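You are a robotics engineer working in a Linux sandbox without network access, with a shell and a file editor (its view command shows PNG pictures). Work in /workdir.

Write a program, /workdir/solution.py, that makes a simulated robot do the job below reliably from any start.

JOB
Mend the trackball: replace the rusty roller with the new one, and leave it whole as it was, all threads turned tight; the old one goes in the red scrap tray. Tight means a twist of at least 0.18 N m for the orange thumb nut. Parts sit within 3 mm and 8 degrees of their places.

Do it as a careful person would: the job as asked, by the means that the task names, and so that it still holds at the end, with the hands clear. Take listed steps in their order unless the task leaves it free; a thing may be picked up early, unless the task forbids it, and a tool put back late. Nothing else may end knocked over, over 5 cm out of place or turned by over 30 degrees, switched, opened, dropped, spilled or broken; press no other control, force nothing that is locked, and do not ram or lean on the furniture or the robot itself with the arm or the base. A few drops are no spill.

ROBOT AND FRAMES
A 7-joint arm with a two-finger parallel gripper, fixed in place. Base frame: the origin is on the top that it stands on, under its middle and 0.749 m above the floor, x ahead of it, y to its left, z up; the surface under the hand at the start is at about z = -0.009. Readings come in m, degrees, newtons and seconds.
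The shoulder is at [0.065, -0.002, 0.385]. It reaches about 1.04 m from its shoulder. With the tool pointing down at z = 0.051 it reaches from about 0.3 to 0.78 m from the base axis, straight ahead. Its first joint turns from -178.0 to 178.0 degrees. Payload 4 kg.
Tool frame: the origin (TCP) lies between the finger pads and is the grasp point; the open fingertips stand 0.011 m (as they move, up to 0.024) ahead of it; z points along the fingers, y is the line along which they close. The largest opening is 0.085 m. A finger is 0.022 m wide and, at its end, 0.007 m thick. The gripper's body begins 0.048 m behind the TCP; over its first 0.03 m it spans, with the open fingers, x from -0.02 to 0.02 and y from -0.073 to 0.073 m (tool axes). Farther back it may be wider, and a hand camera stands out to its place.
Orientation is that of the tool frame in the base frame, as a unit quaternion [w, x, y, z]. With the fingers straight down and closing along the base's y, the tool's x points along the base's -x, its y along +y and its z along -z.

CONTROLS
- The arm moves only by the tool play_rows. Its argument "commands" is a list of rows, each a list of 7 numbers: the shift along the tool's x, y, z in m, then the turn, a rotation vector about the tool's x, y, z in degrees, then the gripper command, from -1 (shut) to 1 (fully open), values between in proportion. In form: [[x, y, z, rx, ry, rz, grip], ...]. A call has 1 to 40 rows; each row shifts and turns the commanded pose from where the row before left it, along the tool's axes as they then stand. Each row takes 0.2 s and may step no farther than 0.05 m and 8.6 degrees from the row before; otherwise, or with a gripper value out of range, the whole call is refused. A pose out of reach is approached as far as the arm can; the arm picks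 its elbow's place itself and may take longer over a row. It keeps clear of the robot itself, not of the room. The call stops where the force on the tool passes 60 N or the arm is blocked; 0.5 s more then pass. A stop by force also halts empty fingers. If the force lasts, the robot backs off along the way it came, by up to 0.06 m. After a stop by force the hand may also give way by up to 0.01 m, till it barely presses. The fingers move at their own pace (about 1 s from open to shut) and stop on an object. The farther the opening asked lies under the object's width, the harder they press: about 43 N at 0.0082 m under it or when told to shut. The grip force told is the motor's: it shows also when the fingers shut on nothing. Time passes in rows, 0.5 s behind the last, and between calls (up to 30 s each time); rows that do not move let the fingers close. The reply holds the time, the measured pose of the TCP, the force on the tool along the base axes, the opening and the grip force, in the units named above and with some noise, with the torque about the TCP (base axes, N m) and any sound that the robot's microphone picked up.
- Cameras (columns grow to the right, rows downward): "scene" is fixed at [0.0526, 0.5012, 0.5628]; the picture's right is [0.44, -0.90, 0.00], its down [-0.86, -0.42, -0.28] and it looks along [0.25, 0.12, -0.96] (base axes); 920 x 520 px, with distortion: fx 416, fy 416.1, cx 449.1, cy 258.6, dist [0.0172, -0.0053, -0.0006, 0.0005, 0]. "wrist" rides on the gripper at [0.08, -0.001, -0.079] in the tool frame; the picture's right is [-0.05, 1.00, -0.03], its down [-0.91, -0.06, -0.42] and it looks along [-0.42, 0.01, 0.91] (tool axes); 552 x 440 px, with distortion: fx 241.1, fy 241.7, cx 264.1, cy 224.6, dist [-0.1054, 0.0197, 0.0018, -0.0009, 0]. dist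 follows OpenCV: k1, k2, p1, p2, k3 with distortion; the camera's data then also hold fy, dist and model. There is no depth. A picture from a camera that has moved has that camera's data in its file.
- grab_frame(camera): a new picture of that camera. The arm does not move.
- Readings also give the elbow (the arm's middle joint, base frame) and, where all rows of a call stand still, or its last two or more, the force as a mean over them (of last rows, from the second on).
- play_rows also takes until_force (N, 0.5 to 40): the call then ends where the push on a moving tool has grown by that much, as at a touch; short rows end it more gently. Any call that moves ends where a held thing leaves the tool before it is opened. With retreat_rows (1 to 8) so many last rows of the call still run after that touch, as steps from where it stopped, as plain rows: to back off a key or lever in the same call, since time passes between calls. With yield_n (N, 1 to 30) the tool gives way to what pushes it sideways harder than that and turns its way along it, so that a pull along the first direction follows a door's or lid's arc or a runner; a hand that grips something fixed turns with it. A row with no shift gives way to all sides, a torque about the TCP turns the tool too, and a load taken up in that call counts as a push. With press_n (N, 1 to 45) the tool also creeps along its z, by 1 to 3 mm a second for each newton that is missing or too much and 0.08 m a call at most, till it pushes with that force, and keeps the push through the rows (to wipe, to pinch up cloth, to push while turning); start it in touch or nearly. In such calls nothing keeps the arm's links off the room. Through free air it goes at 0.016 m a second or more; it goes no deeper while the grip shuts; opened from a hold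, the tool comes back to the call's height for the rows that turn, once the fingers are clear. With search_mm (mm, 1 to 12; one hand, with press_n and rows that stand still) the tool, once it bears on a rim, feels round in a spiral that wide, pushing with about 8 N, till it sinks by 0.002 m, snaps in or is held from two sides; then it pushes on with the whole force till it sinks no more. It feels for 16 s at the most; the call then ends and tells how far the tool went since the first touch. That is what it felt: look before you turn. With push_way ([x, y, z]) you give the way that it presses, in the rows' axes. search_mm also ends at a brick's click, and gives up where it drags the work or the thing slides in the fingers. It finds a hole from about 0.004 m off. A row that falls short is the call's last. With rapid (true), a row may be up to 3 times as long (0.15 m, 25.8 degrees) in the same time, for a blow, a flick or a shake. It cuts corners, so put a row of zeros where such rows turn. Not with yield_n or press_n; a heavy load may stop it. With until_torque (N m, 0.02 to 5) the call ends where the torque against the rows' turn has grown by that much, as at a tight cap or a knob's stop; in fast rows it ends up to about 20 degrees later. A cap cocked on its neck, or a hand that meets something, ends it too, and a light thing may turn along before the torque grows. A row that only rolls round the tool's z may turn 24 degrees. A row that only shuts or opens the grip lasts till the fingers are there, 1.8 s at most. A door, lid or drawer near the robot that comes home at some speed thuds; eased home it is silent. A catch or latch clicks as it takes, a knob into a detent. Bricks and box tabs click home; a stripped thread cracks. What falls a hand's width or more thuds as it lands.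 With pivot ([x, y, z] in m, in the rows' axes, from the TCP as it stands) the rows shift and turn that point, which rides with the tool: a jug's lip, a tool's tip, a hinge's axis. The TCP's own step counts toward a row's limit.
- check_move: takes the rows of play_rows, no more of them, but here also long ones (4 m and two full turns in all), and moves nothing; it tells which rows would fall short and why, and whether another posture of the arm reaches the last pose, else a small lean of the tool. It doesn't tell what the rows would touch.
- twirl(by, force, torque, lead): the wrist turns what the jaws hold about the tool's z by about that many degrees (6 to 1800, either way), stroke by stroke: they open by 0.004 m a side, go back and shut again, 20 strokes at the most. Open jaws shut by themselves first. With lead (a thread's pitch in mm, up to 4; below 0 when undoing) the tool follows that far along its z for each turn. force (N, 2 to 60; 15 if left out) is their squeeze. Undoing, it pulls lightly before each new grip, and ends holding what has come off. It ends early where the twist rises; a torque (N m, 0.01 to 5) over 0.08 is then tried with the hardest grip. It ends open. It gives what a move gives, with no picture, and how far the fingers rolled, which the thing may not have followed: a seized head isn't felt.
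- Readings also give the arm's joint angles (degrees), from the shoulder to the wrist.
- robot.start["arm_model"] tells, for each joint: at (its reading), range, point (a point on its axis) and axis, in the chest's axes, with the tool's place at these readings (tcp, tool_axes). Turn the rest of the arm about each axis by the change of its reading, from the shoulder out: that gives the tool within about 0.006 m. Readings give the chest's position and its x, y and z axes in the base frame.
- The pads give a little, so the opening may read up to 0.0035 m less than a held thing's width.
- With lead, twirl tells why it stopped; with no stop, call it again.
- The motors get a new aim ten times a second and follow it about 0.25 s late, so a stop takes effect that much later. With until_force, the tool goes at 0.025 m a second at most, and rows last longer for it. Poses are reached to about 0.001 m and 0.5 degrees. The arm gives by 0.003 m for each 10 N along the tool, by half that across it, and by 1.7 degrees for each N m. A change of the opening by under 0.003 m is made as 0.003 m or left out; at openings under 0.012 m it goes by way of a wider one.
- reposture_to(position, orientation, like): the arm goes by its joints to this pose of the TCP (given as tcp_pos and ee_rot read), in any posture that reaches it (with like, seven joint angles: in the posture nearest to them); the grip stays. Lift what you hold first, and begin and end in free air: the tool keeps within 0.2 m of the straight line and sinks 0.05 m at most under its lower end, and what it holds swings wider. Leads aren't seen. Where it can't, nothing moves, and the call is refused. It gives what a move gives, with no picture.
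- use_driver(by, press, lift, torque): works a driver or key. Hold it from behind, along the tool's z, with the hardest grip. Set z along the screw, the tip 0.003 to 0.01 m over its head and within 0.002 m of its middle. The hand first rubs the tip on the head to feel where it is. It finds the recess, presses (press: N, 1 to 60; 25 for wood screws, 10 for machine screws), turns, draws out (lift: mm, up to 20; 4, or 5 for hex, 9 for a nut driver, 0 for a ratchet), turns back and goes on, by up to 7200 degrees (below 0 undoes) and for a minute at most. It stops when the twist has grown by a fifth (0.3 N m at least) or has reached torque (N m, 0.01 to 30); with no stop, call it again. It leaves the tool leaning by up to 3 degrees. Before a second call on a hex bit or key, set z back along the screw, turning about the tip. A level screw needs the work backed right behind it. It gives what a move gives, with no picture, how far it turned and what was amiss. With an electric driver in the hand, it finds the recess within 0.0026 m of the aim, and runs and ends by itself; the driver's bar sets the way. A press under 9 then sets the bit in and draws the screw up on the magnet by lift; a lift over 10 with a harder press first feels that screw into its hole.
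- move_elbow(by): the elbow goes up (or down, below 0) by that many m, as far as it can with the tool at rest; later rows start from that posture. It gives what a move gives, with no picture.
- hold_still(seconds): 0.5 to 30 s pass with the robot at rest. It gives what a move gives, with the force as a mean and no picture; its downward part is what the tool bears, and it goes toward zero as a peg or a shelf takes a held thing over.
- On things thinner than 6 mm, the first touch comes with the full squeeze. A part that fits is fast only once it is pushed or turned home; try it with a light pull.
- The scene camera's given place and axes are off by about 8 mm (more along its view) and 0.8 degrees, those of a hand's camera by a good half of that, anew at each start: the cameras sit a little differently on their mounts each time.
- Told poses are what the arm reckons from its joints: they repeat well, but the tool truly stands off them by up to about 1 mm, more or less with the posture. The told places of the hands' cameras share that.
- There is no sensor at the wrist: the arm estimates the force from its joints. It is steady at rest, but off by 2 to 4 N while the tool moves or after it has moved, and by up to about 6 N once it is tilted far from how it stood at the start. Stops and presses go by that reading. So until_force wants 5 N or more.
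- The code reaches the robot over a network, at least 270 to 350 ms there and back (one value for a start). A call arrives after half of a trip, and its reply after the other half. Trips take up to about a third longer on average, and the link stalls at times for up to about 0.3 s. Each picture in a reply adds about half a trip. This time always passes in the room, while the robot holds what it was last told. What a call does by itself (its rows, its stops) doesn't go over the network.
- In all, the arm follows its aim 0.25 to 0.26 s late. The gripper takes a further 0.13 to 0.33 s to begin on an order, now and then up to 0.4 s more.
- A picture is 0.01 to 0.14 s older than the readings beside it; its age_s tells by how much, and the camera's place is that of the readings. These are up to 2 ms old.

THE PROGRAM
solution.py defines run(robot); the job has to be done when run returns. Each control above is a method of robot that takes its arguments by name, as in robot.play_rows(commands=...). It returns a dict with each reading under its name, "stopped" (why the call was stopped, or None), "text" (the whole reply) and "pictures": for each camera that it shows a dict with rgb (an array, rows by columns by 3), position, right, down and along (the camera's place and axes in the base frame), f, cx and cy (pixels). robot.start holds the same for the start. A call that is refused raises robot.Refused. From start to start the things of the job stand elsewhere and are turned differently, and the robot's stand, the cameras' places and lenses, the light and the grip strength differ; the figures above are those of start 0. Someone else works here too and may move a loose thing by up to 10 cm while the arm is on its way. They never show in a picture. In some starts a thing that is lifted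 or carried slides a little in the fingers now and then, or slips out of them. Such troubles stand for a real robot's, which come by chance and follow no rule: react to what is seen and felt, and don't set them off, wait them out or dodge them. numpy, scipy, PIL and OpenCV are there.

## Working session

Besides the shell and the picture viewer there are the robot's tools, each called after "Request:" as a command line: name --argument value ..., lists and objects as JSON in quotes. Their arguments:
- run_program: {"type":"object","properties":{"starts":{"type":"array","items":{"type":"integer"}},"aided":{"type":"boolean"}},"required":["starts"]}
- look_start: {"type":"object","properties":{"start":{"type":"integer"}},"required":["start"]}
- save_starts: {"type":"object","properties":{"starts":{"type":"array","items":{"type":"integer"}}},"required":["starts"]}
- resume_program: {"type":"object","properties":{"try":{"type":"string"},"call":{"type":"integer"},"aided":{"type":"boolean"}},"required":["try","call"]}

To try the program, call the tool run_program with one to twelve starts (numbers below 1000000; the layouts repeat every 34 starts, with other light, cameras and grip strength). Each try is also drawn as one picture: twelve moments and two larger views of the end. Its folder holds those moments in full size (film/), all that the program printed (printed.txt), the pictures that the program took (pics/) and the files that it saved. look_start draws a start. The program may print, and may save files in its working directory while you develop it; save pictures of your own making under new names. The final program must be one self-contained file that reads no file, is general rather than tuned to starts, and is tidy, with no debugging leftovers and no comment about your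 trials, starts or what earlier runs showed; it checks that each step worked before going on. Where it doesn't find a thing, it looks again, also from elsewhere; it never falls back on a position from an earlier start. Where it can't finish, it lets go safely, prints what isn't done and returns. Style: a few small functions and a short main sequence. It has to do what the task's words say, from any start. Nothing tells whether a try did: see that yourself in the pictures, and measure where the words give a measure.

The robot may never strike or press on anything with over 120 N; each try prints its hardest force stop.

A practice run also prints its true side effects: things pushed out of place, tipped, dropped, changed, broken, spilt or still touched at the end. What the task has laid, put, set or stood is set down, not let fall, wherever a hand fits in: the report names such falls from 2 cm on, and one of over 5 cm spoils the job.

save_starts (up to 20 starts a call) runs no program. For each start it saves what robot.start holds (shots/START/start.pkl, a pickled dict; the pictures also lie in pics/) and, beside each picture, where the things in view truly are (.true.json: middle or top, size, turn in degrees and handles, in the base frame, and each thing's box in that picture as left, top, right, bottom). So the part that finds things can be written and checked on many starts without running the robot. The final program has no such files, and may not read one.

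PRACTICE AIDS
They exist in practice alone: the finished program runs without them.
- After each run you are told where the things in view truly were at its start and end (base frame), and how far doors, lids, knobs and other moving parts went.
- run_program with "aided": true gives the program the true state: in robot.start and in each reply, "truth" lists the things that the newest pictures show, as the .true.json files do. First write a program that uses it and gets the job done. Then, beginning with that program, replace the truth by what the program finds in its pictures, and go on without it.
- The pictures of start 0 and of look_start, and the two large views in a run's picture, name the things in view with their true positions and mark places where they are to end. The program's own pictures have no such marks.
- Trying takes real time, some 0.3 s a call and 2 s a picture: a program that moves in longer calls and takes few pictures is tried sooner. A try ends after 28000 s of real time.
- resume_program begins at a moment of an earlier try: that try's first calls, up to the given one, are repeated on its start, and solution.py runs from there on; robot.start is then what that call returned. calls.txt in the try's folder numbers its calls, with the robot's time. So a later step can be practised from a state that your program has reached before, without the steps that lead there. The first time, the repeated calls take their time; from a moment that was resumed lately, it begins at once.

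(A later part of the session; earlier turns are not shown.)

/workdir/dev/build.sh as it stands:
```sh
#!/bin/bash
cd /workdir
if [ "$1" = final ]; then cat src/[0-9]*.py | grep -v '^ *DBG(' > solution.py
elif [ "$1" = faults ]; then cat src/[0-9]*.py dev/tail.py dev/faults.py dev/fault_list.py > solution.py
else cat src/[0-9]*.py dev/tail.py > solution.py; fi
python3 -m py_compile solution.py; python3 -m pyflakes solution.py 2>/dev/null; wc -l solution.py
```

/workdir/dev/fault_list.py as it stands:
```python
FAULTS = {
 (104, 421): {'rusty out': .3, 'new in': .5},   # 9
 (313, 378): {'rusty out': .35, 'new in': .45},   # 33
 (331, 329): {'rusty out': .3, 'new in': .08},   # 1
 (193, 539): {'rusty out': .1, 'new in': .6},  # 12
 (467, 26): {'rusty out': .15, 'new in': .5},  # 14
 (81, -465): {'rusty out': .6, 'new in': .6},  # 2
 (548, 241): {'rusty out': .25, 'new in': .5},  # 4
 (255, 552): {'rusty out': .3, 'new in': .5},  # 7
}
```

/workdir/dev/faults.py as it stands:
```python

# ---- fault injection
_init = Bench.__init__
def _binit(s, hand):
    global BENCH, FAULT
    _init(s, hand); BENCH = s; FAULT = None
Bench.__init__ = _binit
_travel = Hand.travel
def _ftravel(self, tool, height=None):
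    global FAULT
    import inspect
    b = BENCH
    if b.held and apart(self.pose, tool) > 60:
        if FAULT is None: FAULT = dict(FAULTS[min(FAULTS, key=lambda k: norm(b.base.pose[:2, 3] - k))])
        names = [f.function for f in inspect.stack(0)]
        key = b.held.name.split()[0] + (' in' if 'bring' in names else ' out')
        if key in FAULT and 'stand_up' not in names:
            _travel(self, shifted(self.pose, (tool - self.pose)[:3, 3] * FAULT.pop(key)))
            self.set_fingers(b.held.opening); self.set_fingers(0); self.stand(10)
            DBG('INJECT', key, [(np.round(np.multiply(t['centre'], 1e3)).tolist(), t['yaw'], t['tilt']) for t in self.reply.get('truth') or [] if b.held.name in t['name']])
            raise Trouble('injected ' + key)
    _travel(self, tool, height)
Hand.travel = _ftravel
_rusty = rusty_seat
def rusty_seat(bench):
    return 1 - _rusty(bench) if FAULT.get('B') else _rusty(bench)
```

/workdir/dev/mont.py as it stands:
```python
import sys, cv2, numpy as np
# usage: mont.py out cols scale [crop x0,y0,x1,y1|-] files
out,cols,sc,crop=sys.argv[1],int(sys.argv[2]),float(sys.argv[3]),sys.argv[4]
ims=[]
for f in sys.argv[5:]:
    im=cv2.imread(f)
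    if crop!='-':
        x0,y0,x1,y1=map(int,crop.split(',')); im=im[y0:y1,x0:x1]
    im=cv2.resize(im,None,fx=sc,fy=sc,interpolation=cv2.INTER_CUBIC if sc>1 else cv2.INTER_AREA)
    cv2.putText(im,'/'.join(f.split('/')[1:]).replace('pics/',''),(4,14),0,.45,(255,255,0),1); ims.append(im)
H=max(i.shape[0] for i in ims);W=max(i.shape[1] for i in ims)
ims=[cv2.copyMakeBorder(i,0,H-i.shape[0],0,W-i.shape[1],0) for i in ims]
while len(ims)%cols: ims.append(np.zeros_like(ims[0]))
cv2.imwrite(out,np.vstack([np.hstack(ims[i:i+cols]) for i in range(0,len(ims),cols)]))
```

Request:
run_program --starts '[4110,4092,4101,4107,4095,4089]' --aided true

```text
start 4110: the program ran to its end; ended at 163 s after 73 calls; force stops 0; side effects: none; picture: runs/067_start4110/film.png
truly, at the start (base frame, m): trackball base middle [0.044, -0.63, 0.038], turned 87.0 degrees; new roller middle [0.099, -0.83, 0.019], turned 79.0 degrees; red ball middle [0.044, -0.63, 0.055], turned 87.0 degrees; trackball cover middle [0.044, -0.63, 0.07], turned 87.0 degrees; orange thumb nut middle [0.04, -0.691, 0.071], turned 87.0 degrees; orange thumb nut middle [0.048, -0.568, 0.071], turned 87.0 degrees; scrap top [0.074, -0.255, 0.002], turned 94.0 degrees; trackball leaflet middle [-0.203, -0.517, 0.131], turned 84.0 degrees; red scrap tray middle [0.074, -0.255, 0.011], turned 94.0 degrees
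truly, at the end (base frame, m): trackball base middle [0.043, -0.629, 0.038], turned 87.0 degrees; new roller middle [0.096, -0.841, 0.019], turned 79.0 degrees; red ball middle [0.043, -0.629, 0.055], turned 87.0 degrees; trackball cover middle [0.043, -0.629, 0.07], turned 87.0 degrees; orange thumb nut middle [0.04, -0.691, 0.071], turned 87.0 degrees; orange thumb nut middle [0.047, -0.568, 0.071], turned 87.0 degrees; scrap top [0.074, -0.255, 0.002], turned 94.0 degrees; trackball leaflet middle [-0.203, -0.517, 0.131], turned 84.0 degrees; spares tray middle [0.053, -0.837, 0.01], turned 79.0 degrees; red scrap tray middle [0.074, -0.255, 0.011], turned 94.0 degrees; red lead plug middle [-0.199, -0.257, 0.004], turned 100.0 degrees
18 [0.044, -0.63] 87.0 [('ver', 0), ('nut', 0), ('nut', 0)]
32 [0.016, -0.622] 62.0 [('ver', 0), ('nut', 0), ('nut', 0)]
47 [0.044, -0.63] 87.0 [('ver', 0), ('nut', 0), ('nut', 0)]
60 [0.082, -0.646] 46.0 [('ver', 0), ('nut', 0), ('nut', 0)]
73 [0.043, -0.629] 87.0 [('ver', 0), ('nut', 0), ('nut', 0)]
calls 73 real 257 cpu 16

start 4092: the program ran to its end; ended at 166 s after 77 calls; force stops 0; side effects: none; picture: runs/067_start4092/film.png
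truly, at the start (base frame, m): trackball base middle [0.193, 0.539, 0.027], turned 73.0 degrees; new roller middle [0.249, 0.123, 0.011], turned 87.0 degrees; red ball middle [0.193, 0.539, 0.043], turned 73.0 degrees; trackball cover middle [0.193, 0.539, 0.056], turned 73.0 degrees; orange thumb nut middle [0.177, 0.487, 0.058], turned 73.0 degrees; orange thumb nut middle [0.209, 0.592, 0.058], turned 73.0 degrees; scrap top [0.327, 0.692, -0.004], turned 45.0 degrees; trackball leaflet middle [-0.034, 0.471, 0.125], turned 80.0 degrees; red scrap tray middle [0.327, 0.692, 0.005], turned 45.0 degrees; red lead plug middle [-0.023, 0.737, -0.002], turned 84.0 degrees; red lead plug middle [-0.086, 0.72, -0.002], turned 134.0 degrees; orange lead plug middle [-0.041, 0.769, -0.002], turned 80.0 degrees
truly, at the end (base frame, m): trackball base middle [0.193, 0.539, 0.027], turned 73.0 degrees; new roller middle [0.249, 0.123, 0.011], turned 87.0 degrees; red ball middle [0.193, 0.539, 0.043], turned 73.0 degrees; trackball cover middle [0.193, 0.539, 0.056], turned 73.0 degrees; orange thumb nut middle [0.177, 0.487, 0.058], turned 73.0 degrees; orange thumb nut middle [0.209, 0.591, 0.058], turned 73.0 degrees; scrap top [0.327, 0.692, -0.004], turned 45.0 degrees; red scrap tray middle [0.327, 0.692, 0.005], turned 45.0 degrees; trackball leaflet middle [-0.049, 0.473, 0.125], turned 83.0 degrees; red lead plug middle [-0.023, 0.738, -0.002], turned 84.0 degrees; orange lead plug middle [-0.041, 0.769, -0.002], turned 80.0 degrees; red lead plug middle [-0.086, 0.721, -0.002], turned 134.0 degrees; orange lead plug middle [-0.034, 0.809, -0.002], turned 80.0 degrees; spares tray middle [0.211, 0.121, 0.002], turned 87.0 degrees; yellow lead plug middle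 [-0.028, 0.83, -0.002], turned 80.0 degrees
18 [0.193, 0.539] 73.0 [('ver', 0), ('nut', 0), ('nut', 0)]
32 [0.214, 0.528] 48.0 [('ver', 0), ('nut', 0), ('nut', 0)]
46 [0.193, 0.539] 73.0 [('ver', 0), ('nut', 0), ('nut', 0)]
62 [0.163, 0.561] 33.0 [('ver', 0), ('nut', 0), ('nut', 0)]
77 [0.193, 0.539] 73.0 [('ver', 0), ('nut', 0), ('nut', 0)]
calls 77 real 232 cpu 16

start 4101: the program ran to its end; ended at 167 s after 74 calls; force stops 0; side effects: none; picture: runs/067_start4101/film.png
truly, at the start (base frame, m): trackball base middle [0.34, 0.289, 0.028], turned 64.0 degrees; new roller middle [0.222, 0.084, 0.011], turned 23.0 degrees; red ball middle [0.34, 0.289, 0.044], turned 64.0 degrees; trackball cover middle [0.34, 0.289, 0.058], turned 64.0 degrees; orange thumb nut middle [0.316, 0.238, 0.059], turned 64.0 degrees; orange thumb nut middle [0.365, 0.34, 0.059], turned 64.0 degrees; scrap top [0.674, 0.427, -0.004], turned 22.0 degrees; spares tray middle [0.203, 0.119, 0.002], turned 23.0 degrees
truly, at the end (base frame, m): trackball base middle [0.34, 0.29, 0.028], turned 64.0 degrees; new roller middle [0.222, 0.084, 0.011], turned 23.0 degrees; red ball middle [0.34, 0.29, 0.044], turned 64.0 degrees; trackball cover middle [0.34, 0.29, 0.058], turned 64.0 degrees; orange thumb nut middle [0.315, 0.239, 0.059], turned 64.0 degrees; orange thumb nut middle [0.365, 0.341, 0.059], turned 64.0 degrees; scrap top [0.674, 0.427, -0.004], turned 22.0 degrees; trackball leaflet middle [0.261, 0.537, 0.124], turned 32.0 degrees; spares tray middle [0.203, 0.119, 0.002], turned 23.0 degrees; red scrap tray middle [0.674, 0.427, 0.006], turned 22.0 degrees
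18 [0.34, 0.289] 64.0 [('ver', 0), ('nut', 0), ('nut', 0)]
34 [0.363, 0.28] 42.0 [('ver', 0), ('nut', 0), ('nut', 0)]
48 [0.343, 0.294] 62.0 [('ver', 0), ('nut', 0), ('nut', 0)]
61 [0.313, 0.317] 25.0 [('ver', 0), ('nut', 0), ('nut', 0)]
74 [0.34, 0.29] 64.0 [('ver', 0), ('nut', 0), ('nut', 0)]
calls 74 real 241 cpu 18

start 4107: the program ran to its end; ended at 161 s after 71 calls; force stops 0; side effects: none; picture: runs/067_start4107/film.png
truly, at the start (base frame, m): trackball base middle [0.396, 0.461, 0.03], turned -137.0 degrees; new roller middle [0.491, 0.675, 0.014], turned -145.0 degrees; red ball middle [0.396, 0.461, 0.045], turned -137.0 degrees; trackball cover middle [0.396, 0.461, 0.059], turned -137.0 degrees; orange thumb nut middle [0.436, 0.498, 0.06], turned -137.0 degrees; orange thumb nut middle [0.356, 0.424, 0.06], turned -137.0 degrees; scrap top [0.103, 0.356, -0.001], turned -148.0 degrees; trackball leaflet middle [0.485, 0.239, 0.128], turned -145.0 degrees; red lead plug middle [0.385, 0.035, 0.001], turned -147.0 degrees; red lead plug middle [0.337, 0.019, 0.001], turned -163.0 degrees; red patch lead middle [0.405, -0.103, -0.003]; orange lead plug middle [0.281, 0.022, 0.001], turned -145.0 degrees
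truly, at the end (base frame, m): trackball base middle [0.396, 0.461, 0.03], turned -137.0 degrees; new roller middle [0.491, 0.675, 0.014], turned -145.0 degrees; red ball middle [0.396, 0.461, 0.045], turned -137.0 degrees; trackball cover middle [0.396, 0.461, 0.059], turned -137.0 degrees; orange thumb nut middle [0.436, 0.499, 0.06], turned -137.0 degrees; orange thumb nut middle [0.356, 0.424, 0.06], turned -137.0 degrees; scrap top [0.103, 0.356, -0.001], turned -148.0 degrees; trackball leaflet middle [0.485, 0.239, 0.128], turned -145.0 degrees; spares tray middle [0.516, 0.646, 0.005], turned -145.0 degrees; red scrap tray middle [0.103, 0.356, 0.008], turned -148.0 degrees
18 [0.396, 0.461] -137.0 [('ver', 0), ('nut', 0), ('nut', 0)]
32 [0.408, 0.441] -161.0 [('ver', 0), ('nut', 0), ('nut', 0)]
45 [0.398, 0.461] -138.0 [('ver', 0), ('nut', 0), ('nut', 0)]
58 [0.38, 0.495] -175.0 [('ver', 0), ('nut', 0), ('nut', 0)]
71 [0.396, 0.461] -137.0 [('ver', 0), ('nut', 0), ('nut', 0)]
calls 71 real 233 cpu 17

start 4095: the program ran to its end; ended at 164 s after 72 calls; force stops 0; side effects: none; picture: runs/067_start4095/film.png
truly, at the start (base frame, m): trackball base middle [0.117, 0.609, 0.028], turned 143.0 degrees; new roller middle [0.206, 0.238, 0.011], turned 104.0 degrees; red ball middle [0.117, 0.609, 0.043], turned 143.0 degrees; trackball cover middle [0.117, 0.609, 0.056], turned 143.0 degrees; orange thumb nut middle [0.16, 0.576, 0.059], turned 110.0 degrees; orange thumb nut middle [0.074, 0.641, 0.059], turned 117.0 degrees; scrap top [0.013, 0.802, -0.003], turned 123.0 degrees; trackball leaflet middle [-0.19, 0.449, 0.126], turned 102.0 degrees; red lead plug middle [-0.305, 0.666, -0.001], turned 104.0 degrees; red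 lead plug middle [-0.315, 0.705, -0.001], turned 104.0 degrees; orange lead plug middle [-0.32, 0.727, -0.001], turned 104.0 degrees
truly, at the end (base frame, m): trackball base middle [0.119, 0.611, 0.028], turned 140.0 degrees; new roller middle [0.206, 0.238, 0.011], turned 104.0 degrees; red ball middle [0.119, 0.611, 0.043], turned 139.0 degrees; trackball cover middle [0.119, 0.611, 0.056], turned 141.0 degrees; orange thumb nut middle [0.16, 0.577, 0.059], turned 107.0 degrees; orange thumb nut middle [0.077, 0.646, 0.059], turned 114.0 degrees; scrap top [0.013, 0.802, -0.003], turned 123.0 degrees; red scrap tray middle [0.013, 0.802, 0.007], turned 123.0 degrees; trackball leaflet middle [-0.19, 0.449, 0.126], turned 102.0 degrees; spares tray middle [0.171, 0.225, 0.003], turned 104.0 degrees; red lead plug middle [-0.305, 0.666, -0.001], turned 104.0 degrees; red lead plug middle [-0.315, 0.705, -0.001], turned 104.0 degrees
18 [0.117, 0.609] 143.0 [('ver', 0), ('nut', -33), ('nut', -26)]
33 [0.105, 0.595] 120.0 [('ver', 0), ('nut', -33), ('nut', -26)]
46 [0.119, 0.603] 139.0 [('ver', 0), ('nut', -33), ('nut', -26)]
59 [0.141, 0.632] 106.0 [('ver', 0), ('nut', -33), ('nut', -26)]
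72 [0.119, 0.611] 140.0 [('ver', 1), ('nut', -33), ('nut', -26)]
calls 72 real 218 cpu 15

start 4089: the program ran to its end; ended at 164 s after 71 calls; force stops 0; side effects: none; picture: runs/067_start4089/film.png
truly, at the start (base frame, m): trackball base middle [0.104, 0.421, 0.029], turned 135.0 degrees; new roller middle [0.216, 0.197, 0.012], turned 96.0 degrees; red ball middle [0.104, 0.421, 0.046], turned 135.0 degrees; trackball cover middle [0.104, 0.421, 0.06], turned 135.0 degrees; orange thumb nut middle [0.146, 0.379, 0.062], turned 135.0 degrees; orange thumb nut middle [0.063, 0.462, 0.062], turned 135.0 degrees; scrap top [0.106, 0.775, -0.004], turned 93.0 degrees; trackball leaflet middle [-0.162, 0.473, 0.124], turned 91.0 degrees; red lead plug middle [-0.251, 0.719, -0.003], turned 111.0 degrees
truly, at the end (base frame, m): trackball base middle [0.106, 0.42, 0.029], turned 135.0 degrees; new roller middle [0.216, 0.197, 0.012], turned 96.0 degrees; red ball middle [0.106, 0.42, 0.046], turned 135.0 degrees; trackball cover middle [0.106, 0.42, 0.06], turned 135.0 degrees; orange thumb nut middle [0.147, 0.379, 0.062], turned 135.0 degrees; orange thumb nut middle [0.064, 0.462, 0.062], turned 135.0 degrees; scrap top [0.106, 0.775, -0.004], turned 93.0 degrees; trackball leaflet middle [-0.162, 0.473, 0.124], turned 91.0 degrees; spares tray middle [0.176, 0.189, 0.003], turned 96.0 degrees; red scrap tray middle [0.106, 0.775, 0.006], turned 93.0 degrees
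18 [0.104, 0.421] 135.0 [('ver', 0), ('nut', 0), ('nut', 0)]
32 [0.084, 0.407] 110.0 [('ver', 0), ('nut', 0), ('nut', 0)]
45 [0.107, 0.418] 134.0 [('ver', 0), ('nut', 0), ('nut', 0)]
58 [0.136, 0.439] 96.0 [('ver', 0), ('nut', 1), ('nut', 1)]
71 [0.106, 0.42] 135.0 [('ver', 0), ('nut', 0), ('nut', 0)]
calls 71 real 251 cpu 16
```

```bash
cd /workdir && cp dev/final_062.py solution.py; grep -h 'play<straighten' runs/067*/log.txt | cut -c1-190 | head -30
```

```text
26 t68 play<straighten<attempt<_run 17 {'until_force': 15} [32.8, 388.7, 81.5] F [2.0, -2.9, 5.6] T 0.53 w8.0 j [93, 44, -1, 118, 3, 18, 14]
39 t96 play<straighten<attempt<_run 17 {'until_force': 15} [66.8, 379.9, 81.0] F [-2.5, -3.0, 1.4] T -0.29 w8.0 j [84, 44, -6, 120, 14, 17, 33]
52 t126 play<straighten<attempt<_run 24 {'until_force': 15} [82.4, 433.2, 82.3] F [-4.8, 2.3, -0.5] T 0.42 w8.0 j [87, 46, 0, 109, -1, 25, 10]
65 t155 play<straighten<attempt<_run 23 {'until_force': 15} [67.0, 382.6, 80.9] F [6.0, 1.7, -1.4] T -0.24 w8.0 j [84, 44, -7, 119, 16, 18, 30]
26 t65 play<straighten<attempt<_run 16 {'until_force': 15} [251.8, 494.5, 76.8] F [0.3, -0.8, 0.4] T -0.13 w7.5 j [87, 57, 32, 90, -39, 45, 10]
40 t93 play<straighten<attempt<_run 16 {'until_force': 15} [241.3, 525.0, 77.9] F [2.1, -1.2, -1.4] T -0.19 w7.5 j [86, 58, 27, 84, -32, 46, 26]
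56 t125 play<straighten<attempt<_run 22 {'until_force': 15} [190.9, 518.6, 78.3] F [3.5, -1.6, 1.0] T -0.16 w7.5 j [97, 59, 38, 89, -44, 48, -10]
71 t156 play<straighten<attempt<_run 22 {'until_force': 15} [241.3, 524.5, 77.1] F [2.4, -1.7, 0.5] T -0.08 w7.5 j [86, 58, 28, 84, -34, 47, 27]
27 t69 play<straighten<attempt<_run 16 {'until_force': 15} [60.5, 571.0, 78.9] F [6.3, 0.0, -0.7] T 0.46 w7.6 j [89, 57, -3, 79, 4, 44, 25]
40 t97 play<straighten<attempt<_run 14 {'until_force': 15} [86.2, 565.4, 78.2] F [-1.4, -6.2, 4.2] T -1.0 w8.0 j [82, 58, -10, 79, 12, 45, 45]
53 t126 play<straighten<attempt<_run 23 {'until_force': 15} [92.9, 617.6, 78.4] F [-6.0, -2.4, 0.3] T 0.71 w8.0 j [85, 62, -3, 67, 3, 51, 16]
66 t155 play<straighten<attempt<_run 22 {'until_force': 15} [88.1, 570.7, 79.7] F [-1.5, 4.4, -0.3] T -0.55 w7.6 j [80, 58, -12, 79, 15, 44, 44]
28 t68 play<straighten<attempt<_run 17 {'until_force': 15} [327.8, 319.3, 79.7] F [3.4, 6.6, 0.5] T 0.87 w8.1 j [48, 45, -2, 113, 4, 21, -13]
42 t98 play<straighten<attempt<_run 15 {'until_force': 15} [389.6, 269.4, 78.5] F [2.3, 6.7, -1.3] T -0.56 w8.1 j [33, 46, -8, 111, 14, 24, 11]
55 t127 play<straighten<attempt<_run 21 {'until_force': 15} [291.9, 362.9, 78.9] F [1.5, -4.6, -1.4] T 0.18 w8.1 j [59, 46, 2, 110, -4, 24, -30]
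68 t158 play<straighten<attempt<_run 23 {'until_force': 15} [386.4, 266.3, 78.7] F [-4.1, 0.1, -1.1] T -0.21 w8.1 j [33, 46, -9, 111, 16, 24, 10]
26 t67 play<straighten<attempt<_run 16 {'until_force': 15} [425.1, 392.7, 80.0] F [-0.7, 1.9, 0.3] T 0.37 w7.5 j [48, 53, 1, 88, -2, 38, -27]
39 t95 play<straighten<attempt<_run 16 {'until_force': 15} [432.4, 423.5, 80.6] F [2.5, -1.8, 1.9] T -0.22 w7.5 j [46, 56, -4, 81, 6, 43, -10]
52 t124 play<straighten<attempt<_run 23 {'until_force': 15} [384.5, 443.8, 79.1] F [1.0, -3.4, -0.2] T 0.58 w8.2 j [57, 55, 5, 84, -7, 42, -44]
65 t152 play<straighten<attempt<_run 22 {'until_force': 15} [430.4, 424.6, 80.6] F [-3.3, 1.2, -0.1] T 0.05 w7.5 j [46, 56, -5, 81, 6, 43, -10]
26 t65 play<straighten<attempt<_run 18 {'until_force': 15} [-31.4, -594.6, 90.2] F [0.2, -1.5, 2.5] T 0.08 w8.5 j [-105, 60, -13, 71, 15, 50, -30]
41 t96 play<straighten<attempt<_run 18 {'until_force': 15} [-13.8, -626.5, 90.6] F [-3.3, 3.4, 2.7] T 0.24 w8.5 j [-105, 64, -18, 63, 20, 55, -9]
54 t125 play<straighten<attempt<_run 25 {'until_force': 15} [40.0, -607.2, 91.1] F [-2.6, 0.2, 0.5] T -0.08 w8.5 j [-95, 60, -7, 70, 9, 50, -48]
67 t154 play<straighten<attempt<_run 24 {'until_force': 15} [-13.2, -626.8, 90.9] F [0.8, 3.4, 1.2] T 0.25 w8.5 j [-104, 64, -18, 63, 19, 55, -8]
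```

```bash
cd /workdir && cp -r src dev/src_068 && dev/build.sh final && awk 'length>100' solution.py; grep -n 'DBG\|truth\|open(\|imwrite\|pickle' solution.py; cp solution.py dev/final_068.py
```

```text
1622 solution.py
```

Request:
run_program --starts '[4116,4118,4121,4124,4126,4128,4132,4134,4137,4140,4144,4146]'

```text
start 4116: the program ran to its end; ended at 1326 s after 564 calls; force stops 0; side effects: none; picture: runs/068_start4116/film.png
truly, at the start (base frame, m): trackball base middle [0.081, -0.465, 0.036], turned 133.0 degrees; new roller middle [0.189, -0.787, 0.019], turned 87.0 degrees; red ball middle [0.081, -0.465, 0.052], turned 133.0 degrees; trackball cover middle [0.081, -0.465, 0.066], turned 133.0 degrees; orange thumb nut middle [0.119, -0.506, 0.067], turned 133.0 degrees; orange thumb nut middle [0.042, -0.423, 0.067], turned 133.0 degrees; scrap top [0.046, -0.213, 0.004], turned 135.0 degrees
truly, at the end (base frame, m): trackball base middle [0.084, -0.466, 0.036], turned 131.0 degrees; red ball middle [0.084, -0.466, 0.052], turned 140.0 degrees; trackball cover middle [0.084, -0.467, 0.066], turned 131.0 degrees; orange thumb nut middle [0.122, -0.508, 0.067], turned -151.0 degrees; orange thumb nut middle [0.047, -0.424, 0.067], turned -139.0 degrees; rusty roller middle [0.041, -0.239, 0.014], turned 78.0 degrees; scrap top [0.046, -0.213, 0.004], turned 135.0 degrees; trackball leaflet middle [-0.16, -0.557, 0.132], turned 104.0 degrees; red scrap tray middle [0.046, -0.213, 0.015], turned 135.0 degrees; spares tray middle [0.15, -0.788, 0.01], turned 87.0 degrees

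start 4118: the program ran to its end; ended at 1330 s after 564 calls; force stops 0; side effects: none; picture: runs/068_start4118/film.png
truly, at the start (base frame, m): trackball base middle [0.548, 0.241, 0.031], turned -167.0 degrees; new roller middle [0.757, 0.38, 0.013], turned 168.0 degrees; red ball middle [0.548, 0.241, 0.047], turned -167.0 degrees; trackball cover middle [0.548, 0.241, 0.062], turned -167.0 degrees; orange thumb nut middle [0.605, 0.254, 0.063], turned -167.0 degrees; orange thumb nut middle [0.491, 0.227, 0.063], turned -167.0 degrees; scrap top [0.173, 0.204, -0.003], turned -141.0 degrees; red scrap tray middle [0.173, 0.204, 0.006], turned -141.0 degrees
truly, at the end (base frame, m): trackball base middle [0.55, 0.241, 0.031], turned -167.0 degrees; red ball middle [0.55, 0.241, 0.047], turned -175.0 degrees; trackball cover middle [0.551, 0.241, 0.062], turned -167.0 degrees; orange thumb nut middle [0.607, 0.255, 0.063], turned -56.0 degrees; orange thumb nut middle [0.493, 0.228, 0.063], turned -64.0 degrees; rusty roller middle [0.189, 0.209, 0.007], turned -166.0 degrees; scrap top [0.173, 0.204, -0.003], turned -141.0 degrees; trackball leaflet middle [0.542, -0.038, 0.126], turned -171.0 degrees; spares tray middle [0.752, 0.34, 0.004], turned 167.0 degrees; red scrap tray middle [0.173, 0.204, 0.006], turned -141.0 degrees

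start 4121: the program ran to its end; ended at 1553 s after 666 calls; force stops 0; side effects: none; picture: runs/068_start4121/film.png
truly, at the start (base frame, m): trackball base middle [0.255, 0.552, 0.031], turned -177.0 degrees; new roller middle [0.43, 0.738, 0.014], turned -126.0 degrees; red ball middle [0.255, 0.552, 0.047], turned -177.0 degrees; trackball cover middle [0.255, 0.552, 0.061], turned -177.0 degrees; orange thumb nut middle [0.311, 0.555, 0.063], turned -177.0 degrees; orange thumb nut middle [0.198, 0.549, 0.063], turned -177.0 degrees; scrap top [0.063, 0.249, -0.002], turned -156.0 degrees; red scrap tray middle [0.063, 0.249, 0.008], turned -156.0 degrees
truly, at the end (base frame, m): trackball base middle [0.256, 0.55, 0.031], turned -176.0 degrees; red ball middle [0.256, 0.55, 0.047], turned 176.0 degrees; trackball cover middle [0.256, 0.55, 0.061], turned -176.0 degrees; orange thumb nut middle [0.313, 0.553, 0.063], turned 1.0 degrees; orange thumb nut middle [0.2, 0.546, 0.063], turned 11.0 degrees; rusty roller middle [0.07, 0.27, 0.008], turned -71.0 degrees; scrap top [0.067, 0.251, -0.002], turned -156.0 degrees; spares tray middle [0.464, 0.718, 0.005], turned -126.0 degrees; trackball leaflet middle [0.464, 0.295, 0.127], turned -131.0 degrees; red scrap tray middle [0.067, 0.251, 0.008], turned -156.0 degrees

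start 4124: the program ran to its end; ended at 1346 s after 591 calls; force stops 0; side effects: none; picture: runs/068_start4124/film.png
truly, at the start (base frame, m): trackball base middle [0.291, -0.4, 0.038], turned 83.0 degrees; new roller middle [0.309, -0.771, 0.02], turned 71.0 degrees; red ball middle [0.291, -0.4, 0.054], turned 83.0 degrees; trackball cover middle [0.291, -0.4, 0.068], turned 83.0 degrees; orange thumb nut middle [0.284, -0.458, 0.07], turned 83.0 degrees; orange thumb nut middle [0.299, -0.342, 0.07], turned 83.0 degrees; scrap top [0.162, -0.2, 0.004], turned 92.0 degrees; trackball leaflet middle [-0.061, -0.545, 0.133], turned 102.0 degrees; spares tray middle [0.27, -0.762, 0.011], turned 71.0 degrees; red scrap tray middle [0.162, -0.2, 0.013], turned 92.0 degrees
truly, at the end (base frame, m): trackball base middle [0.292, -0.401, 0.038], turned 83.0 degrees; red ball middle [0.292, -0.401, 0.054], turned 86.0 degrees; trackball cover middle [0.292, -0.402, 0.068], turned 83.0 degrees; orange thumb nut middle [0.284, -0.459, 0.07], turned 81.0 degrees; orange thumb nut middle [0.299, -0.343, 0.07], turned 71.0 degrees; rusty roller middle [0.185, -0.214, 0.014], turned 118.0 degrees; scrap top [0.162, -0.2, 0.004], turned 92.0 degrees; red scrap tray middle [0.162, -0.2, 0.013], turned 92.0 degrees; spares tray middle [0.27, -0.762, 0.011], turned 71.0 degrees; trackball leaflet middle [-0.061, -0.545, 0.133], turned 102.0 degrees

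start 4126: the program ran to its end; ended at 1382 s after 601 calls; force stops 0; side effects: none; picture: runs/068_start4126/film.png
truly, at the start (base frame, m): trackball base middle [0.193, 0.539, 0.027], turned 73.0 degrees; new roller middle [0.249, 0.123, 0.011], turned 87.0 degrees; red ball middle [0.193, 0.539, 0.043], turned 73.0 degrees; trackball cover middle [0.193, 0.539, 0.056], turned 73.0 degrees; orange thumb nut middle [0.177, 0.487, 0.058], turned 73.0 degrees; orange thumb nut middle [0.209, 0.592, 0.058], turned 73.0 degrees; scrap top [0.327, 0.692, -0.004], turned 45.0 degrees; trackball leaflet middle [-0.034, 0.471, 0.125], turned 80.0 degrees; spares tray middle [0.211, 0.121, 0.002], turned 87.0 degrees; red scrap tray middle [0.327, 0.692, 0.005], turned 45.0 degrees
truly, at the end (base frame, m): trackball base middle [0.195, 0.54, 0.027], turned 72.0 degrees; red ball middle [0.194, 0.54, 0.043], turned 86.0 degrees; trackball cover middle [0.194, 0.541, 0.056], turned 72.0 degrees; orange thumb nut middle [0.178, 0.488, 0.058], turned -22.0 degrees; orange thumb nut middle [0.211, 0.592, 0.058], turned 164.0 degrees; rusty roller middle [0.337, 0.667, 0.005], turned 65.0 degrees; scrap top [0.325, 0.693, -0.004], turned 44.0 degrees; red scrap tray middle [0.325, 0.693, 0.005], turned 44.0 degrees; trackball leaflet middle [-0.034, 0.471, 0.125], turned 80.0 degrees; spares tray middle [0.21, 0.12, 0.002], turned 87.0 degrees

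start 4128: the program ran to its end; ended at 1359 s after 602 calls; force stops 0; side effects: none; picture: runs/068_start4128/film.png
truly, at the start (base frame, m): trackball base middle [0.467, 0.026, 0.029], turned -6.0 degrees; new roller middle [0.236, -0.131, 0.012], turned 14.0 degrees; red ball middle [0.467, 0.026, 0.045], turned -6.0 degrees; trackball cover middle [0.467, 0.026, 0.059], turned -6.0 degrees; orange thumb nut middle [0.41, 0.032, 0.061], turned -6.0 degrees; orange thumb nut middle [0.524, 0.02, 0.061], turned -6.0 degrees; scrap top [0.818, 0.038, -0.003], turned -2.0 degrees; trackball leaflet middle [0.47, 0.268, 0.125], turned 10.0 degrees; yellow t-shirt middle [0.054, 0.392, 0.031], its own corners (two of the hem, then the upper outer ends) [[0.057, 0.317, -0.002], [0.033, 0.394, -0.002], [0.157, 0.423, -0.003], [-0.018, 0.326, -0.003]], the middle of its top edge [0.102, 0.492, -0.002], 18% lying open; shirt basket middle [0.064, 0.388, 0.026], turned 8.0 degrees
truly, at the end (base frame, m): trackball base middle [0.468, 0.024, 0.029], turned -7.0 degrees; red ball middle [0.468, 0.024, 0.045], turned 14.0 degrees; trackball cover middle [0.469, 0.024, 0.059], turned -7.0 degrees; orange thumb nut middle [0.412, 0.031, 0.061], turned -91.0 degrees; orange thumb nut middle [0.525, 0.017, 0.061], turned -95.0 degrees; rusty roller middle [0.808, 0.024, 0.006], turned -28.0 degrees; scrap top [0.82, 0.038, -0.003], turned -2.0 degrees; trackball leaflet middle [0.47, 0.268, 0.125], turned 10.0 degrees; spares tray middle [0.223, -0.093, 0.003], turned 14.0 degrees; red scrap tray middle [0.82, 0.038, 0.007], turned -2.0 degrees; orange lead plug middle [0.756, 0.368, -0.001], turned 8.0 degrees

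start 4132: the program ran to its end; ended at 1329 s after 597 calls; force stops 0; side effects: none; picture: runs/068_start4132/film.png
truly, at the start (base frame, m): trackball base middle [0.28, 0.518, 0.029], turned -102.0 degrees; new roller middle [0.472, 0.703, 0.012], turned -135.0 degrees; red ball middle [0.28, 0.518, 0.045], turned -102.0 degrees; trackball cover middle [0.28, 0.518, 0.059], turned -102.0 degrees; orange thumb nut middle [0.292, 0.574, 0.06], turned -102.0 degrees; orange thumb nut middle [0.267, 0.463, 0.06], turned -102.0 degrees; scrap top [0.084, 0.297, -0.004], turned -116.0 degrees; red scrap tray middle [0.084, 0.297, 0.007], turned -116.0 degrees
truly, at the end (base frame, m): trackball base middle [0.283, 0.522, 0.029], turned -104.0 degrees; red ball middle [0.283, 0.522, 0.045], turned -106.0 degrees; trackball cover middle [0.283, 0.523, 0.059], turned -104.0 degrees; orange thumb nut middle [0.297, 0.577, 0.06], turned -133.0 degrees; orange thumb nut middle [0.269, 0.467, 0.06], turned -127.0 degrees; rusty roller middle [0.058, 0.288, 0.006], turned -87.0 degrees; scrap top [0.084, 0.297, -0.004], turned -116.0 degrees; trackball leaflet middle [0.472, 0.286, 0.125], turned -132.0 degrees; spares tray middle [0.502, 0.678, 0.003], turned -135.0 degrees; red scrap tray middle [0.084, 0.297, 0.007], turned -116.0 degrees

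start 4134: the program ran to its end; ended at 1469 s after 624 calls; force stops 0; side effects: none; picture: runs/068_start4134/film.png
truly, at the start (base frame, m): trackball base middle [0.033, 0.495, 0.033], turned 156.0 degrees; new roller middle [0.202, 0.207, 0.016], turned 85.0 degrees; red ball middle [0.033, 0.495, 0.049], turned 156.0 degrees; trackball cover middle [0.033, 0.495, 0.063], turned 156.0 degrees; orange thumb nut middle [0.086, 0.472, 0.065], turned 156.0 degrees; orange thumb nut middle [-0.02, 0.518, 0.065], turned 156.0 degrees; scrap top [0.069, 0.779, 0.0], turned 76.0 degrees; trackball leaflet middle [-0.188, 0.428, 0.128], turned 101.0 degrees; red lead plug middle [-0.321, 0.651, 0.002], turned 104.0 degrees; red lead plug middle [-0.349, 0.673, 0.002], turned 130.0 degrees; orange lead plug middle [-0.304, 0.702, 0.002], turned 101.0 degrees; orange lead plug middle [-0.312, 0.741, 0.002], turned 101.0 degrees
truly, at the end (base frame, m): trackball base middle [0.03, 0.493, 0.033], turned 157.0 degrees; red ball middle [0.03, 0.493, 0.049], turned 156.0 degrees; trackball cover middle [0.03, 0.494, 0.063], turned 157.0 degrees; orange thumb nut middle [0.083, 0.471, 0.065], turned 88.0 degrees; orange thumb nut middle [-0.023, 0.515, 0.065], turned 48.0 degrees; rusty roller middle [0.083, 0.751, 0.01], turned -104.0 degrees; scrap top [0.069, 0.779, 0.0], turned 76.0 degrees; trackball leaflet middle [-0.188, 0.428, 0.128], turned 101.0 degrees; spares tray middle [0.162, 0.207, 0.007], turned 85.0 degrees; red scrap tray middle [0.069, 0.779, 0.01], turned 76.0 degrees; red lead plug middle [-0.321, 0.651, 0.002], turned 104.0 degrees; orange lead plug middle [-0.304, 0.702, 0.002], turned 101.0 degrees; red lead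 plug middle [-0.349, 0.673, 0.002], turned 130.0 degrees
scrap, try 1: a move ended early (stopped in row 5: the held thing left the tool; the commanded pose is now the measured one)

start 4137: the program ran to its end; ended at 1425 s after 608 calls; force stops 0; side effects: none; picture: runs/068_start4137/film.png
truly, at the start (base frame, m): trackball base middle [0.426, 0.352, 0.031], turned -84.0 degrees; new roller middle [0.587, 0.565, 0.012], turned -149.0 degrees; red ball middle [0.426, 0.352, 0.048], turned -84.0 degrees; trackball cover middle [0.426, 0.352, 0.063], turned -84.0 degrees; orange thumb nut middle [0.42, 0.414, 0.065], turned -84.0 degrees; orange thumb nut middle [0.432, 0.29, 0.065], turned -84.0 degrees; scrap top [0.109, 0.25, -0.006], turned -137.0 degrees; trackball leaflet middle [0.531, 0.148, 0.123], turned -147.0 degrees; orange lead plug middle [0.318, -0.062, -0.004], turned -147.0 degrees
truly, at the end (base frame, m): trackball base middle [0.417, 0.351, 0.031], turned -93.0 degrees; red ball middle [0.417, 0.351, 0.048], turned -91.0 degrees; trackball cover middle [0.417, 0.351, 0.063], turned -93.0 degrees; orange thumb nut middle [0.42, 0.413, 0.065], turned -103.0 degrees; orange thumb nut middle [0.414, 0.289, 0.065], turned -37.0 degrees; rusty roller middle [0.102, 0.277, 0.005], turned 110.0 degrees; scrap top [0.114, 0.25, -0.006], turned -137.0 degrees; trackball leaflet middle [0.531, 0.148, 0.123], turned -147.0 degrees; red scrap tray middle [0.114, 0.25, 0.004], turned -137.0 degrees; spares tray middle [0.613, 0.531, 0.002], turned -149.0 degrees

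start 4140: the program ran to its end; ended at 1306 s after 596 calls; force stops 0; side effects: none; picture: runs/068_start4140/film.png
truly, at the start (base frame, m): trackball base middle [0.205, -0.508, 0.031], turned 134.0 degrees; new roller middle [0.191, -0.81, 0.014], turned 97.0 degrees; red ball middle [0.205, -0.508, 0.048], turned 134.0 degrees; trackball cover middle [0.205, -0.508, 0.062], turned 134.0 degrees; orange thumb nut middle [0.246, -0.551, 0.064], turned 134.0 degrees; orange thumb nut middle [0.165, -0.466, 0.064], turned 134.0 degrees; scrap top [0.199, -0.24, -0.002], turned 84.0 degrees; trackball leaflet middle [-0.134, -0.529, 0.126], turned 90.0 degrees; red lead plug middle [-0.2, -0.283, 0.0], turned 68.0 degrees; red scrap tray middle [0.199, -0.24, 0.008], turned 84.0 degrees; red lead plug middle [-0.195, -0.259, 0.0], turned 96.0 degrees; orange lead plug middle [-0.195, -0.237, 0.0], turned 90.0 degrees
truly, at the end (base frame, m): trackball base middle [0.206, -0.504, 0.031], turned 133.0 degrees; red ball middle [0.206, -0.504, 0.048], turned 134.0 degrees; trackball cover middle [0.207, -0.504, 0.062], turned 133.0 degrees; orange thumb nut middle [0.245, -0.547, 0.064], turned -17.0 degrees; orange thumb nut middle [0.166, -0.461, 0.064], turned -24.0 degrees; rusty roller middle [0.176, -0.253, 0.008], turned 115.0 degrees; scrap top [0.199, -0.24, -0.002], turned 84.0 degrees; trackball leaflet middle [-0.134, -0.529, 0.126], turned 90.0 degrees; spares tray middle [0.152, -0.819, 0.005], turned 97.0 degrees; red scrap tray middle [0.199, -0.24, 0.008], turned 84.0 degrees

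start 4144: the program ran to its end; ended at 1554 s after 679 calls; force stops 0; side effects: none; picture: runs/068_start4144/film.png
truly, at the start (base frame, m): trackball base middle [0.044, -0.63, 0.038], turned 87.0 degrees; new roller middle [0.099, -0.83, 0.019], turned 79.0 degrees; red ball middle [0.044, -0.63, 0.055], turned 87.0 degrees; trackball cover middle [0.044, -0.63, 0.07], turned 87.0 degrees; orange thumb nut middle [0.04, -0.691, 0.071], turned 87.0 degrees; orange thumb nut middle [0.048, -0.568, 0.071], turned 87.0 degrees; scrap top [0.074, -0.255, 0.002], turned 94.0 degrees; trackball leaflet middle [-0.203, -0.517, 0.131], turned 84.0 degrees; red lead plug middle [-0.201, -0.256, 0.004], turned 98.0 degrees; orange lead plug middle [-0.232, -0.221, 0.004], turned 84.0 degrees; orange lead plug middle [-0.228, -0.181, 0.004], turned 84.0 degrees; red scrap tray middle [0.074, -0.255, 0.011], turned 94.0 degrees
truly, at the end (base frame, m): trackball base middle [0.046, -0.631, 0.038], turned 85.0 degrees; red ball middle [0.046, -0.631, 0.055], turned 87.0 degrees; trackball cover middle [0.046, -0.631, 0.07], turned 86.0 degrees; orange thumb nut middle [0.041, -0.692, 0.071], turned 157.0 degrees; orange thumb nut middle [0.051, -0.57, 0.071], turned 148.0 degrees; rusty roller middle [0.074, -0.271, 0.012], turned 94.0 degrees; scrap top [0.074, -0.255, 0.002], turned 94.0 degrees; trackball leaflet middle [-0.203, -0.517, 0.131], turned 84.0 degrees; spares tray middle [0.058, -0.826, 0.01], turned 79.0 degrees; red scrap tray middle [0.074, -0.255, 0.011], turned 94.0 degrees; red lead plug middle [-0.201, -0.256, 0.004], turned 98.0 degrees

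start 4146: the program ran to its end; ended at 1354 s after 597 calls; force stops 0; side effects: none; picture: runs/068_start4146/film.png
truly, at the start (base frame, m): trackball base middle [0.441, 0.281, 0.036], turned 72.0 degrees; new roller middle [0.238, 0.104, 0.018], turned 58.0 degrees; red ball middle [0.44, 0.281, 0.051], turned 72.0 degrees; trackball cover middle [0.441, 0.281, 0.065], turned 72.0 degrees; orange thumb nut middle [0.423, 0.228, 0.067], turned 72.0 degrees; orange thumb nut middle [0.458, 0.335, 0.067], turned 72.0 degrees; scrap top [0.529, 0.584, 0.003], turned 72.0 degrees; spares tray middle [0.203, 0.121, 0.01], turned 58.0 degrees
truly, at the end (base frame, m): trackball base middle [0.446, 0.282, 0.036], turned 84.0 degrees; red ball middle [0.446, 0.282, 0.051], turned 82.0 degrees; trackball cover middle [0.446, 0.282, 0.065], turned 84.0 degrees; orange thumb nut middle [0.44, 0.226, 0.067], turned -29.0 degrees; orange thumb nut middle [0.451, 0.338, 0.067], turned -44.0 degrees; rusty roller middle [0.507, 0.576, 0.013], turned 67.0 degrees; scrap top [0.527, 0.586, 0.003], turned 72.0 degrees; red scrap tray middle [0.527, 0.586, 0.014], turned 72.0 degrees; spares tray middle [0.202, 0.122, 0.01], turned 58.0 degrees; trackball leaflet middle [0.119, 0.49, 0.132], turned 58.0 degrees
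```

```bash
cd /workdir && python3 dev/mont.py dev/end068.png 3 0.6 - runs/068_*/film/11_*.png && python3 dev/mont.py dev/endw068.png 4 0.7 - $(for r in runs/068_*; do ls $r/pics/*_wrist.png | sort -V | tail -1; done)
```

```text
(no output)
```

View /workdir/dev/end068.png

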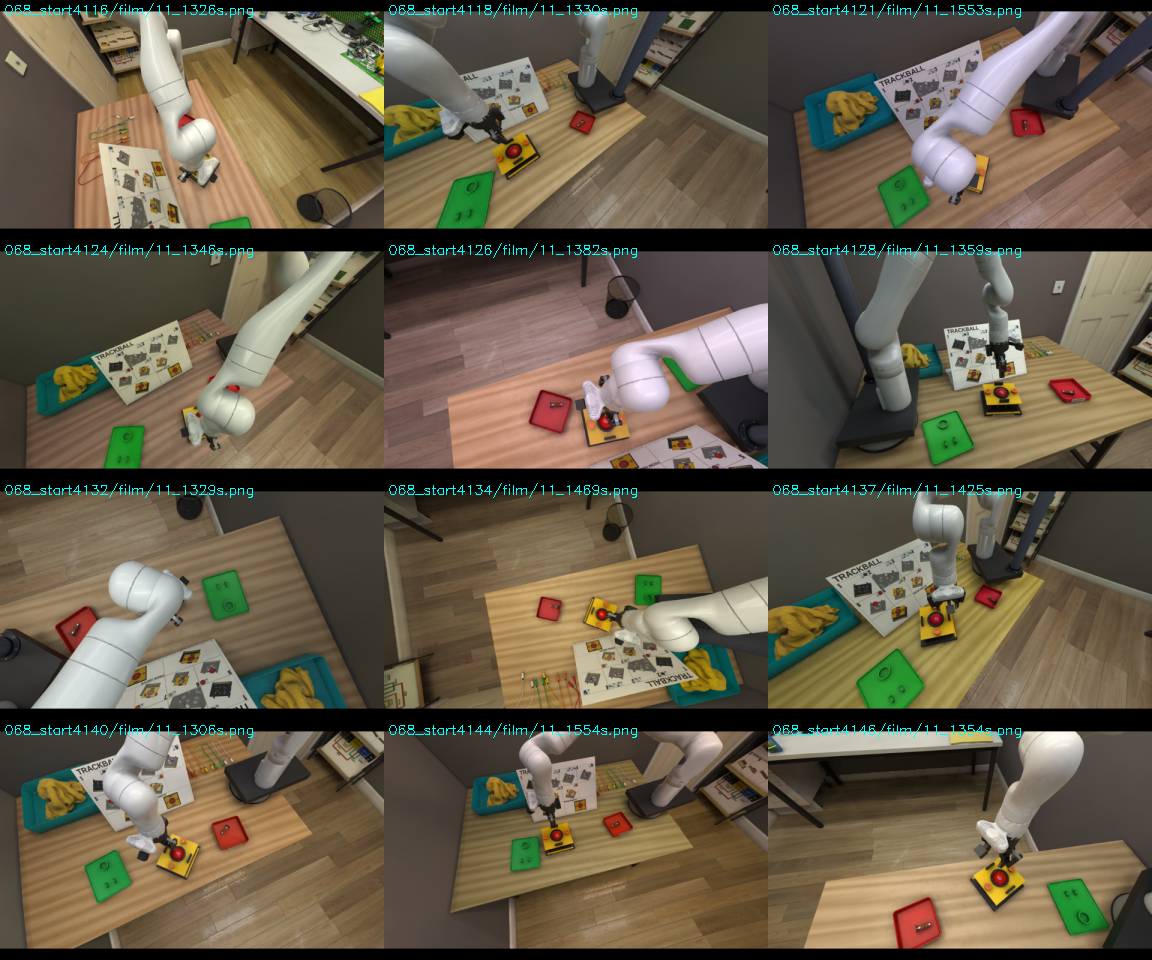

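View /workdir/dev/endw068.png

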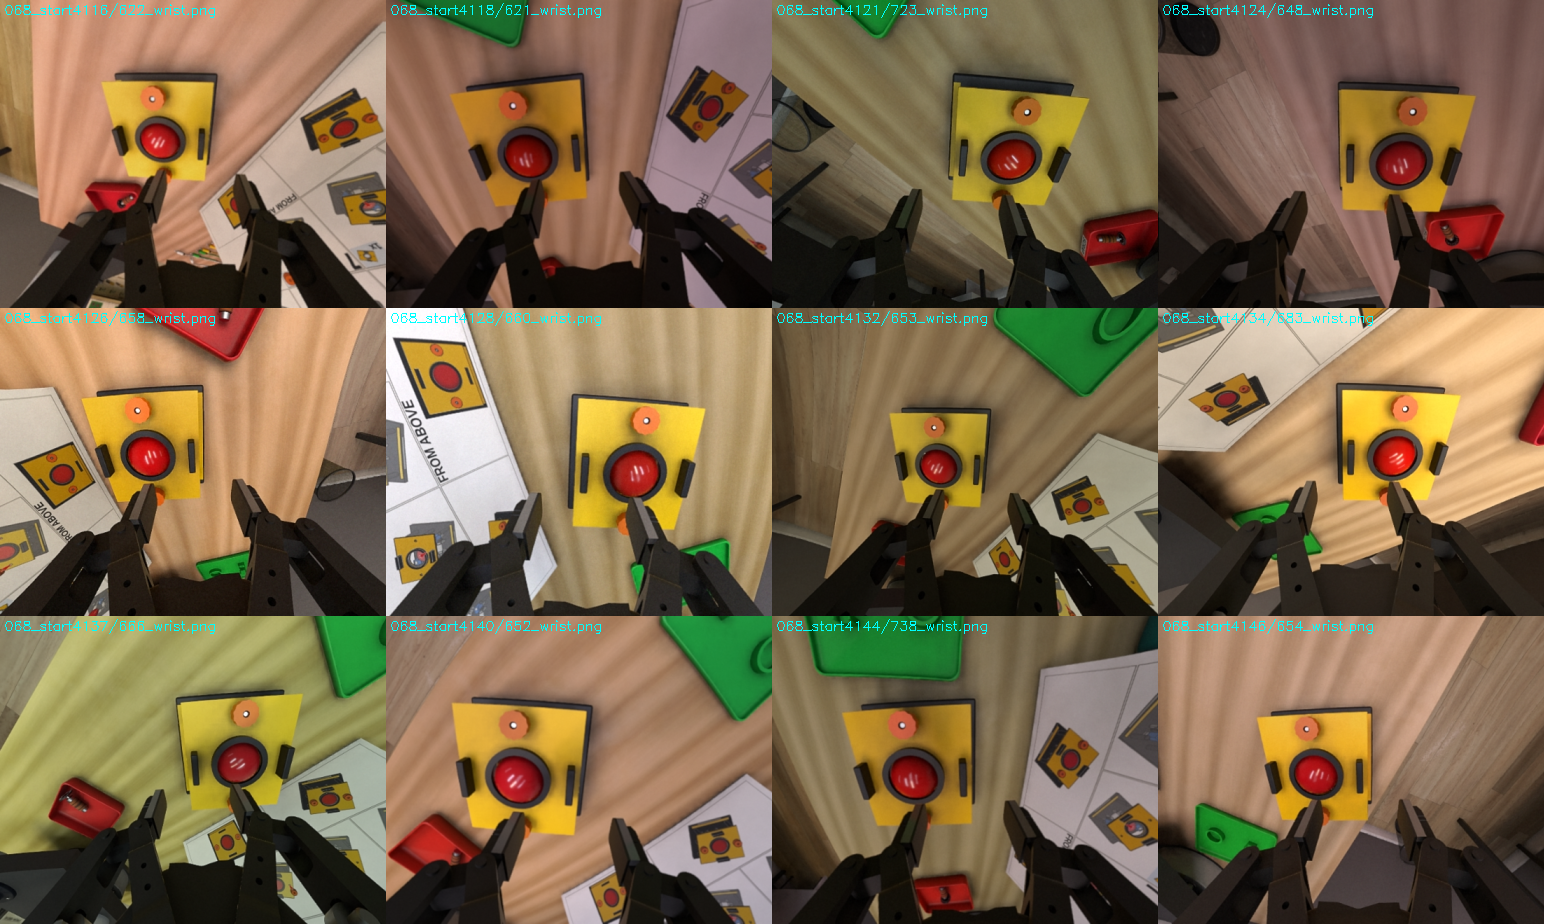

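```bash
cd /workdir && python3 dev/mont.py dev/endn068.png 6 0.9 130,70,420,350 $(for r in runs/068_*; do ls $r/pics/*_wrist.png | sort -V | tail -2 | head -1; done); python3 dev/mont.py dev/in068.png 4 1.15 110,30,440,330 $(python3 - <<'EOF'
import glob
for r in sorted(glob.glob('runs/068_*')):
    f=sorted(glob.glob(r+'/pics/*_wrist.png')); n=[int(x.split('/')[-1][:3]) for x in f]
    i=[k for k in range(len(n)-1) if n[k+1]-n[k]>100 and n[k]>250][0]
    print(f[i-6])
EOF
); cmp solution.py dev/final_068.py && cmp solution.py runs/068_start4146/solution.py && head -30 solution.py
```

```text
"""Mend a trackball: open it, swap the rusty roller for the new one, and close it again.

Lengths are in mm and angles in degrees. Poses are 4 x 4 matrices in the robot's base frame.
"""
from contextlib import suppress
from dataclasses import dataclass, replace
from itertools import chain, islice, product

import cv2
import numpy as np
from numpy.linalg import inv, norm
from scipy.optimize import least_squares
from scipy.spatial.transform import Rotation


class Trouble(Exception):
    """A step did not work."""


# ---------------------------------------------------------------- geometry

UP = np.array([0.0, 0.0, 1.0])


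def frame(shift=(0, 0, 0), turn=(0, 0, 0)):
    pose = np.eye(4)
    pose[:3, :3] = Rotation.from_rotvec(turn, degrees=True).as_matrix()
    pose[:3, 3] = shift
    return pose
```

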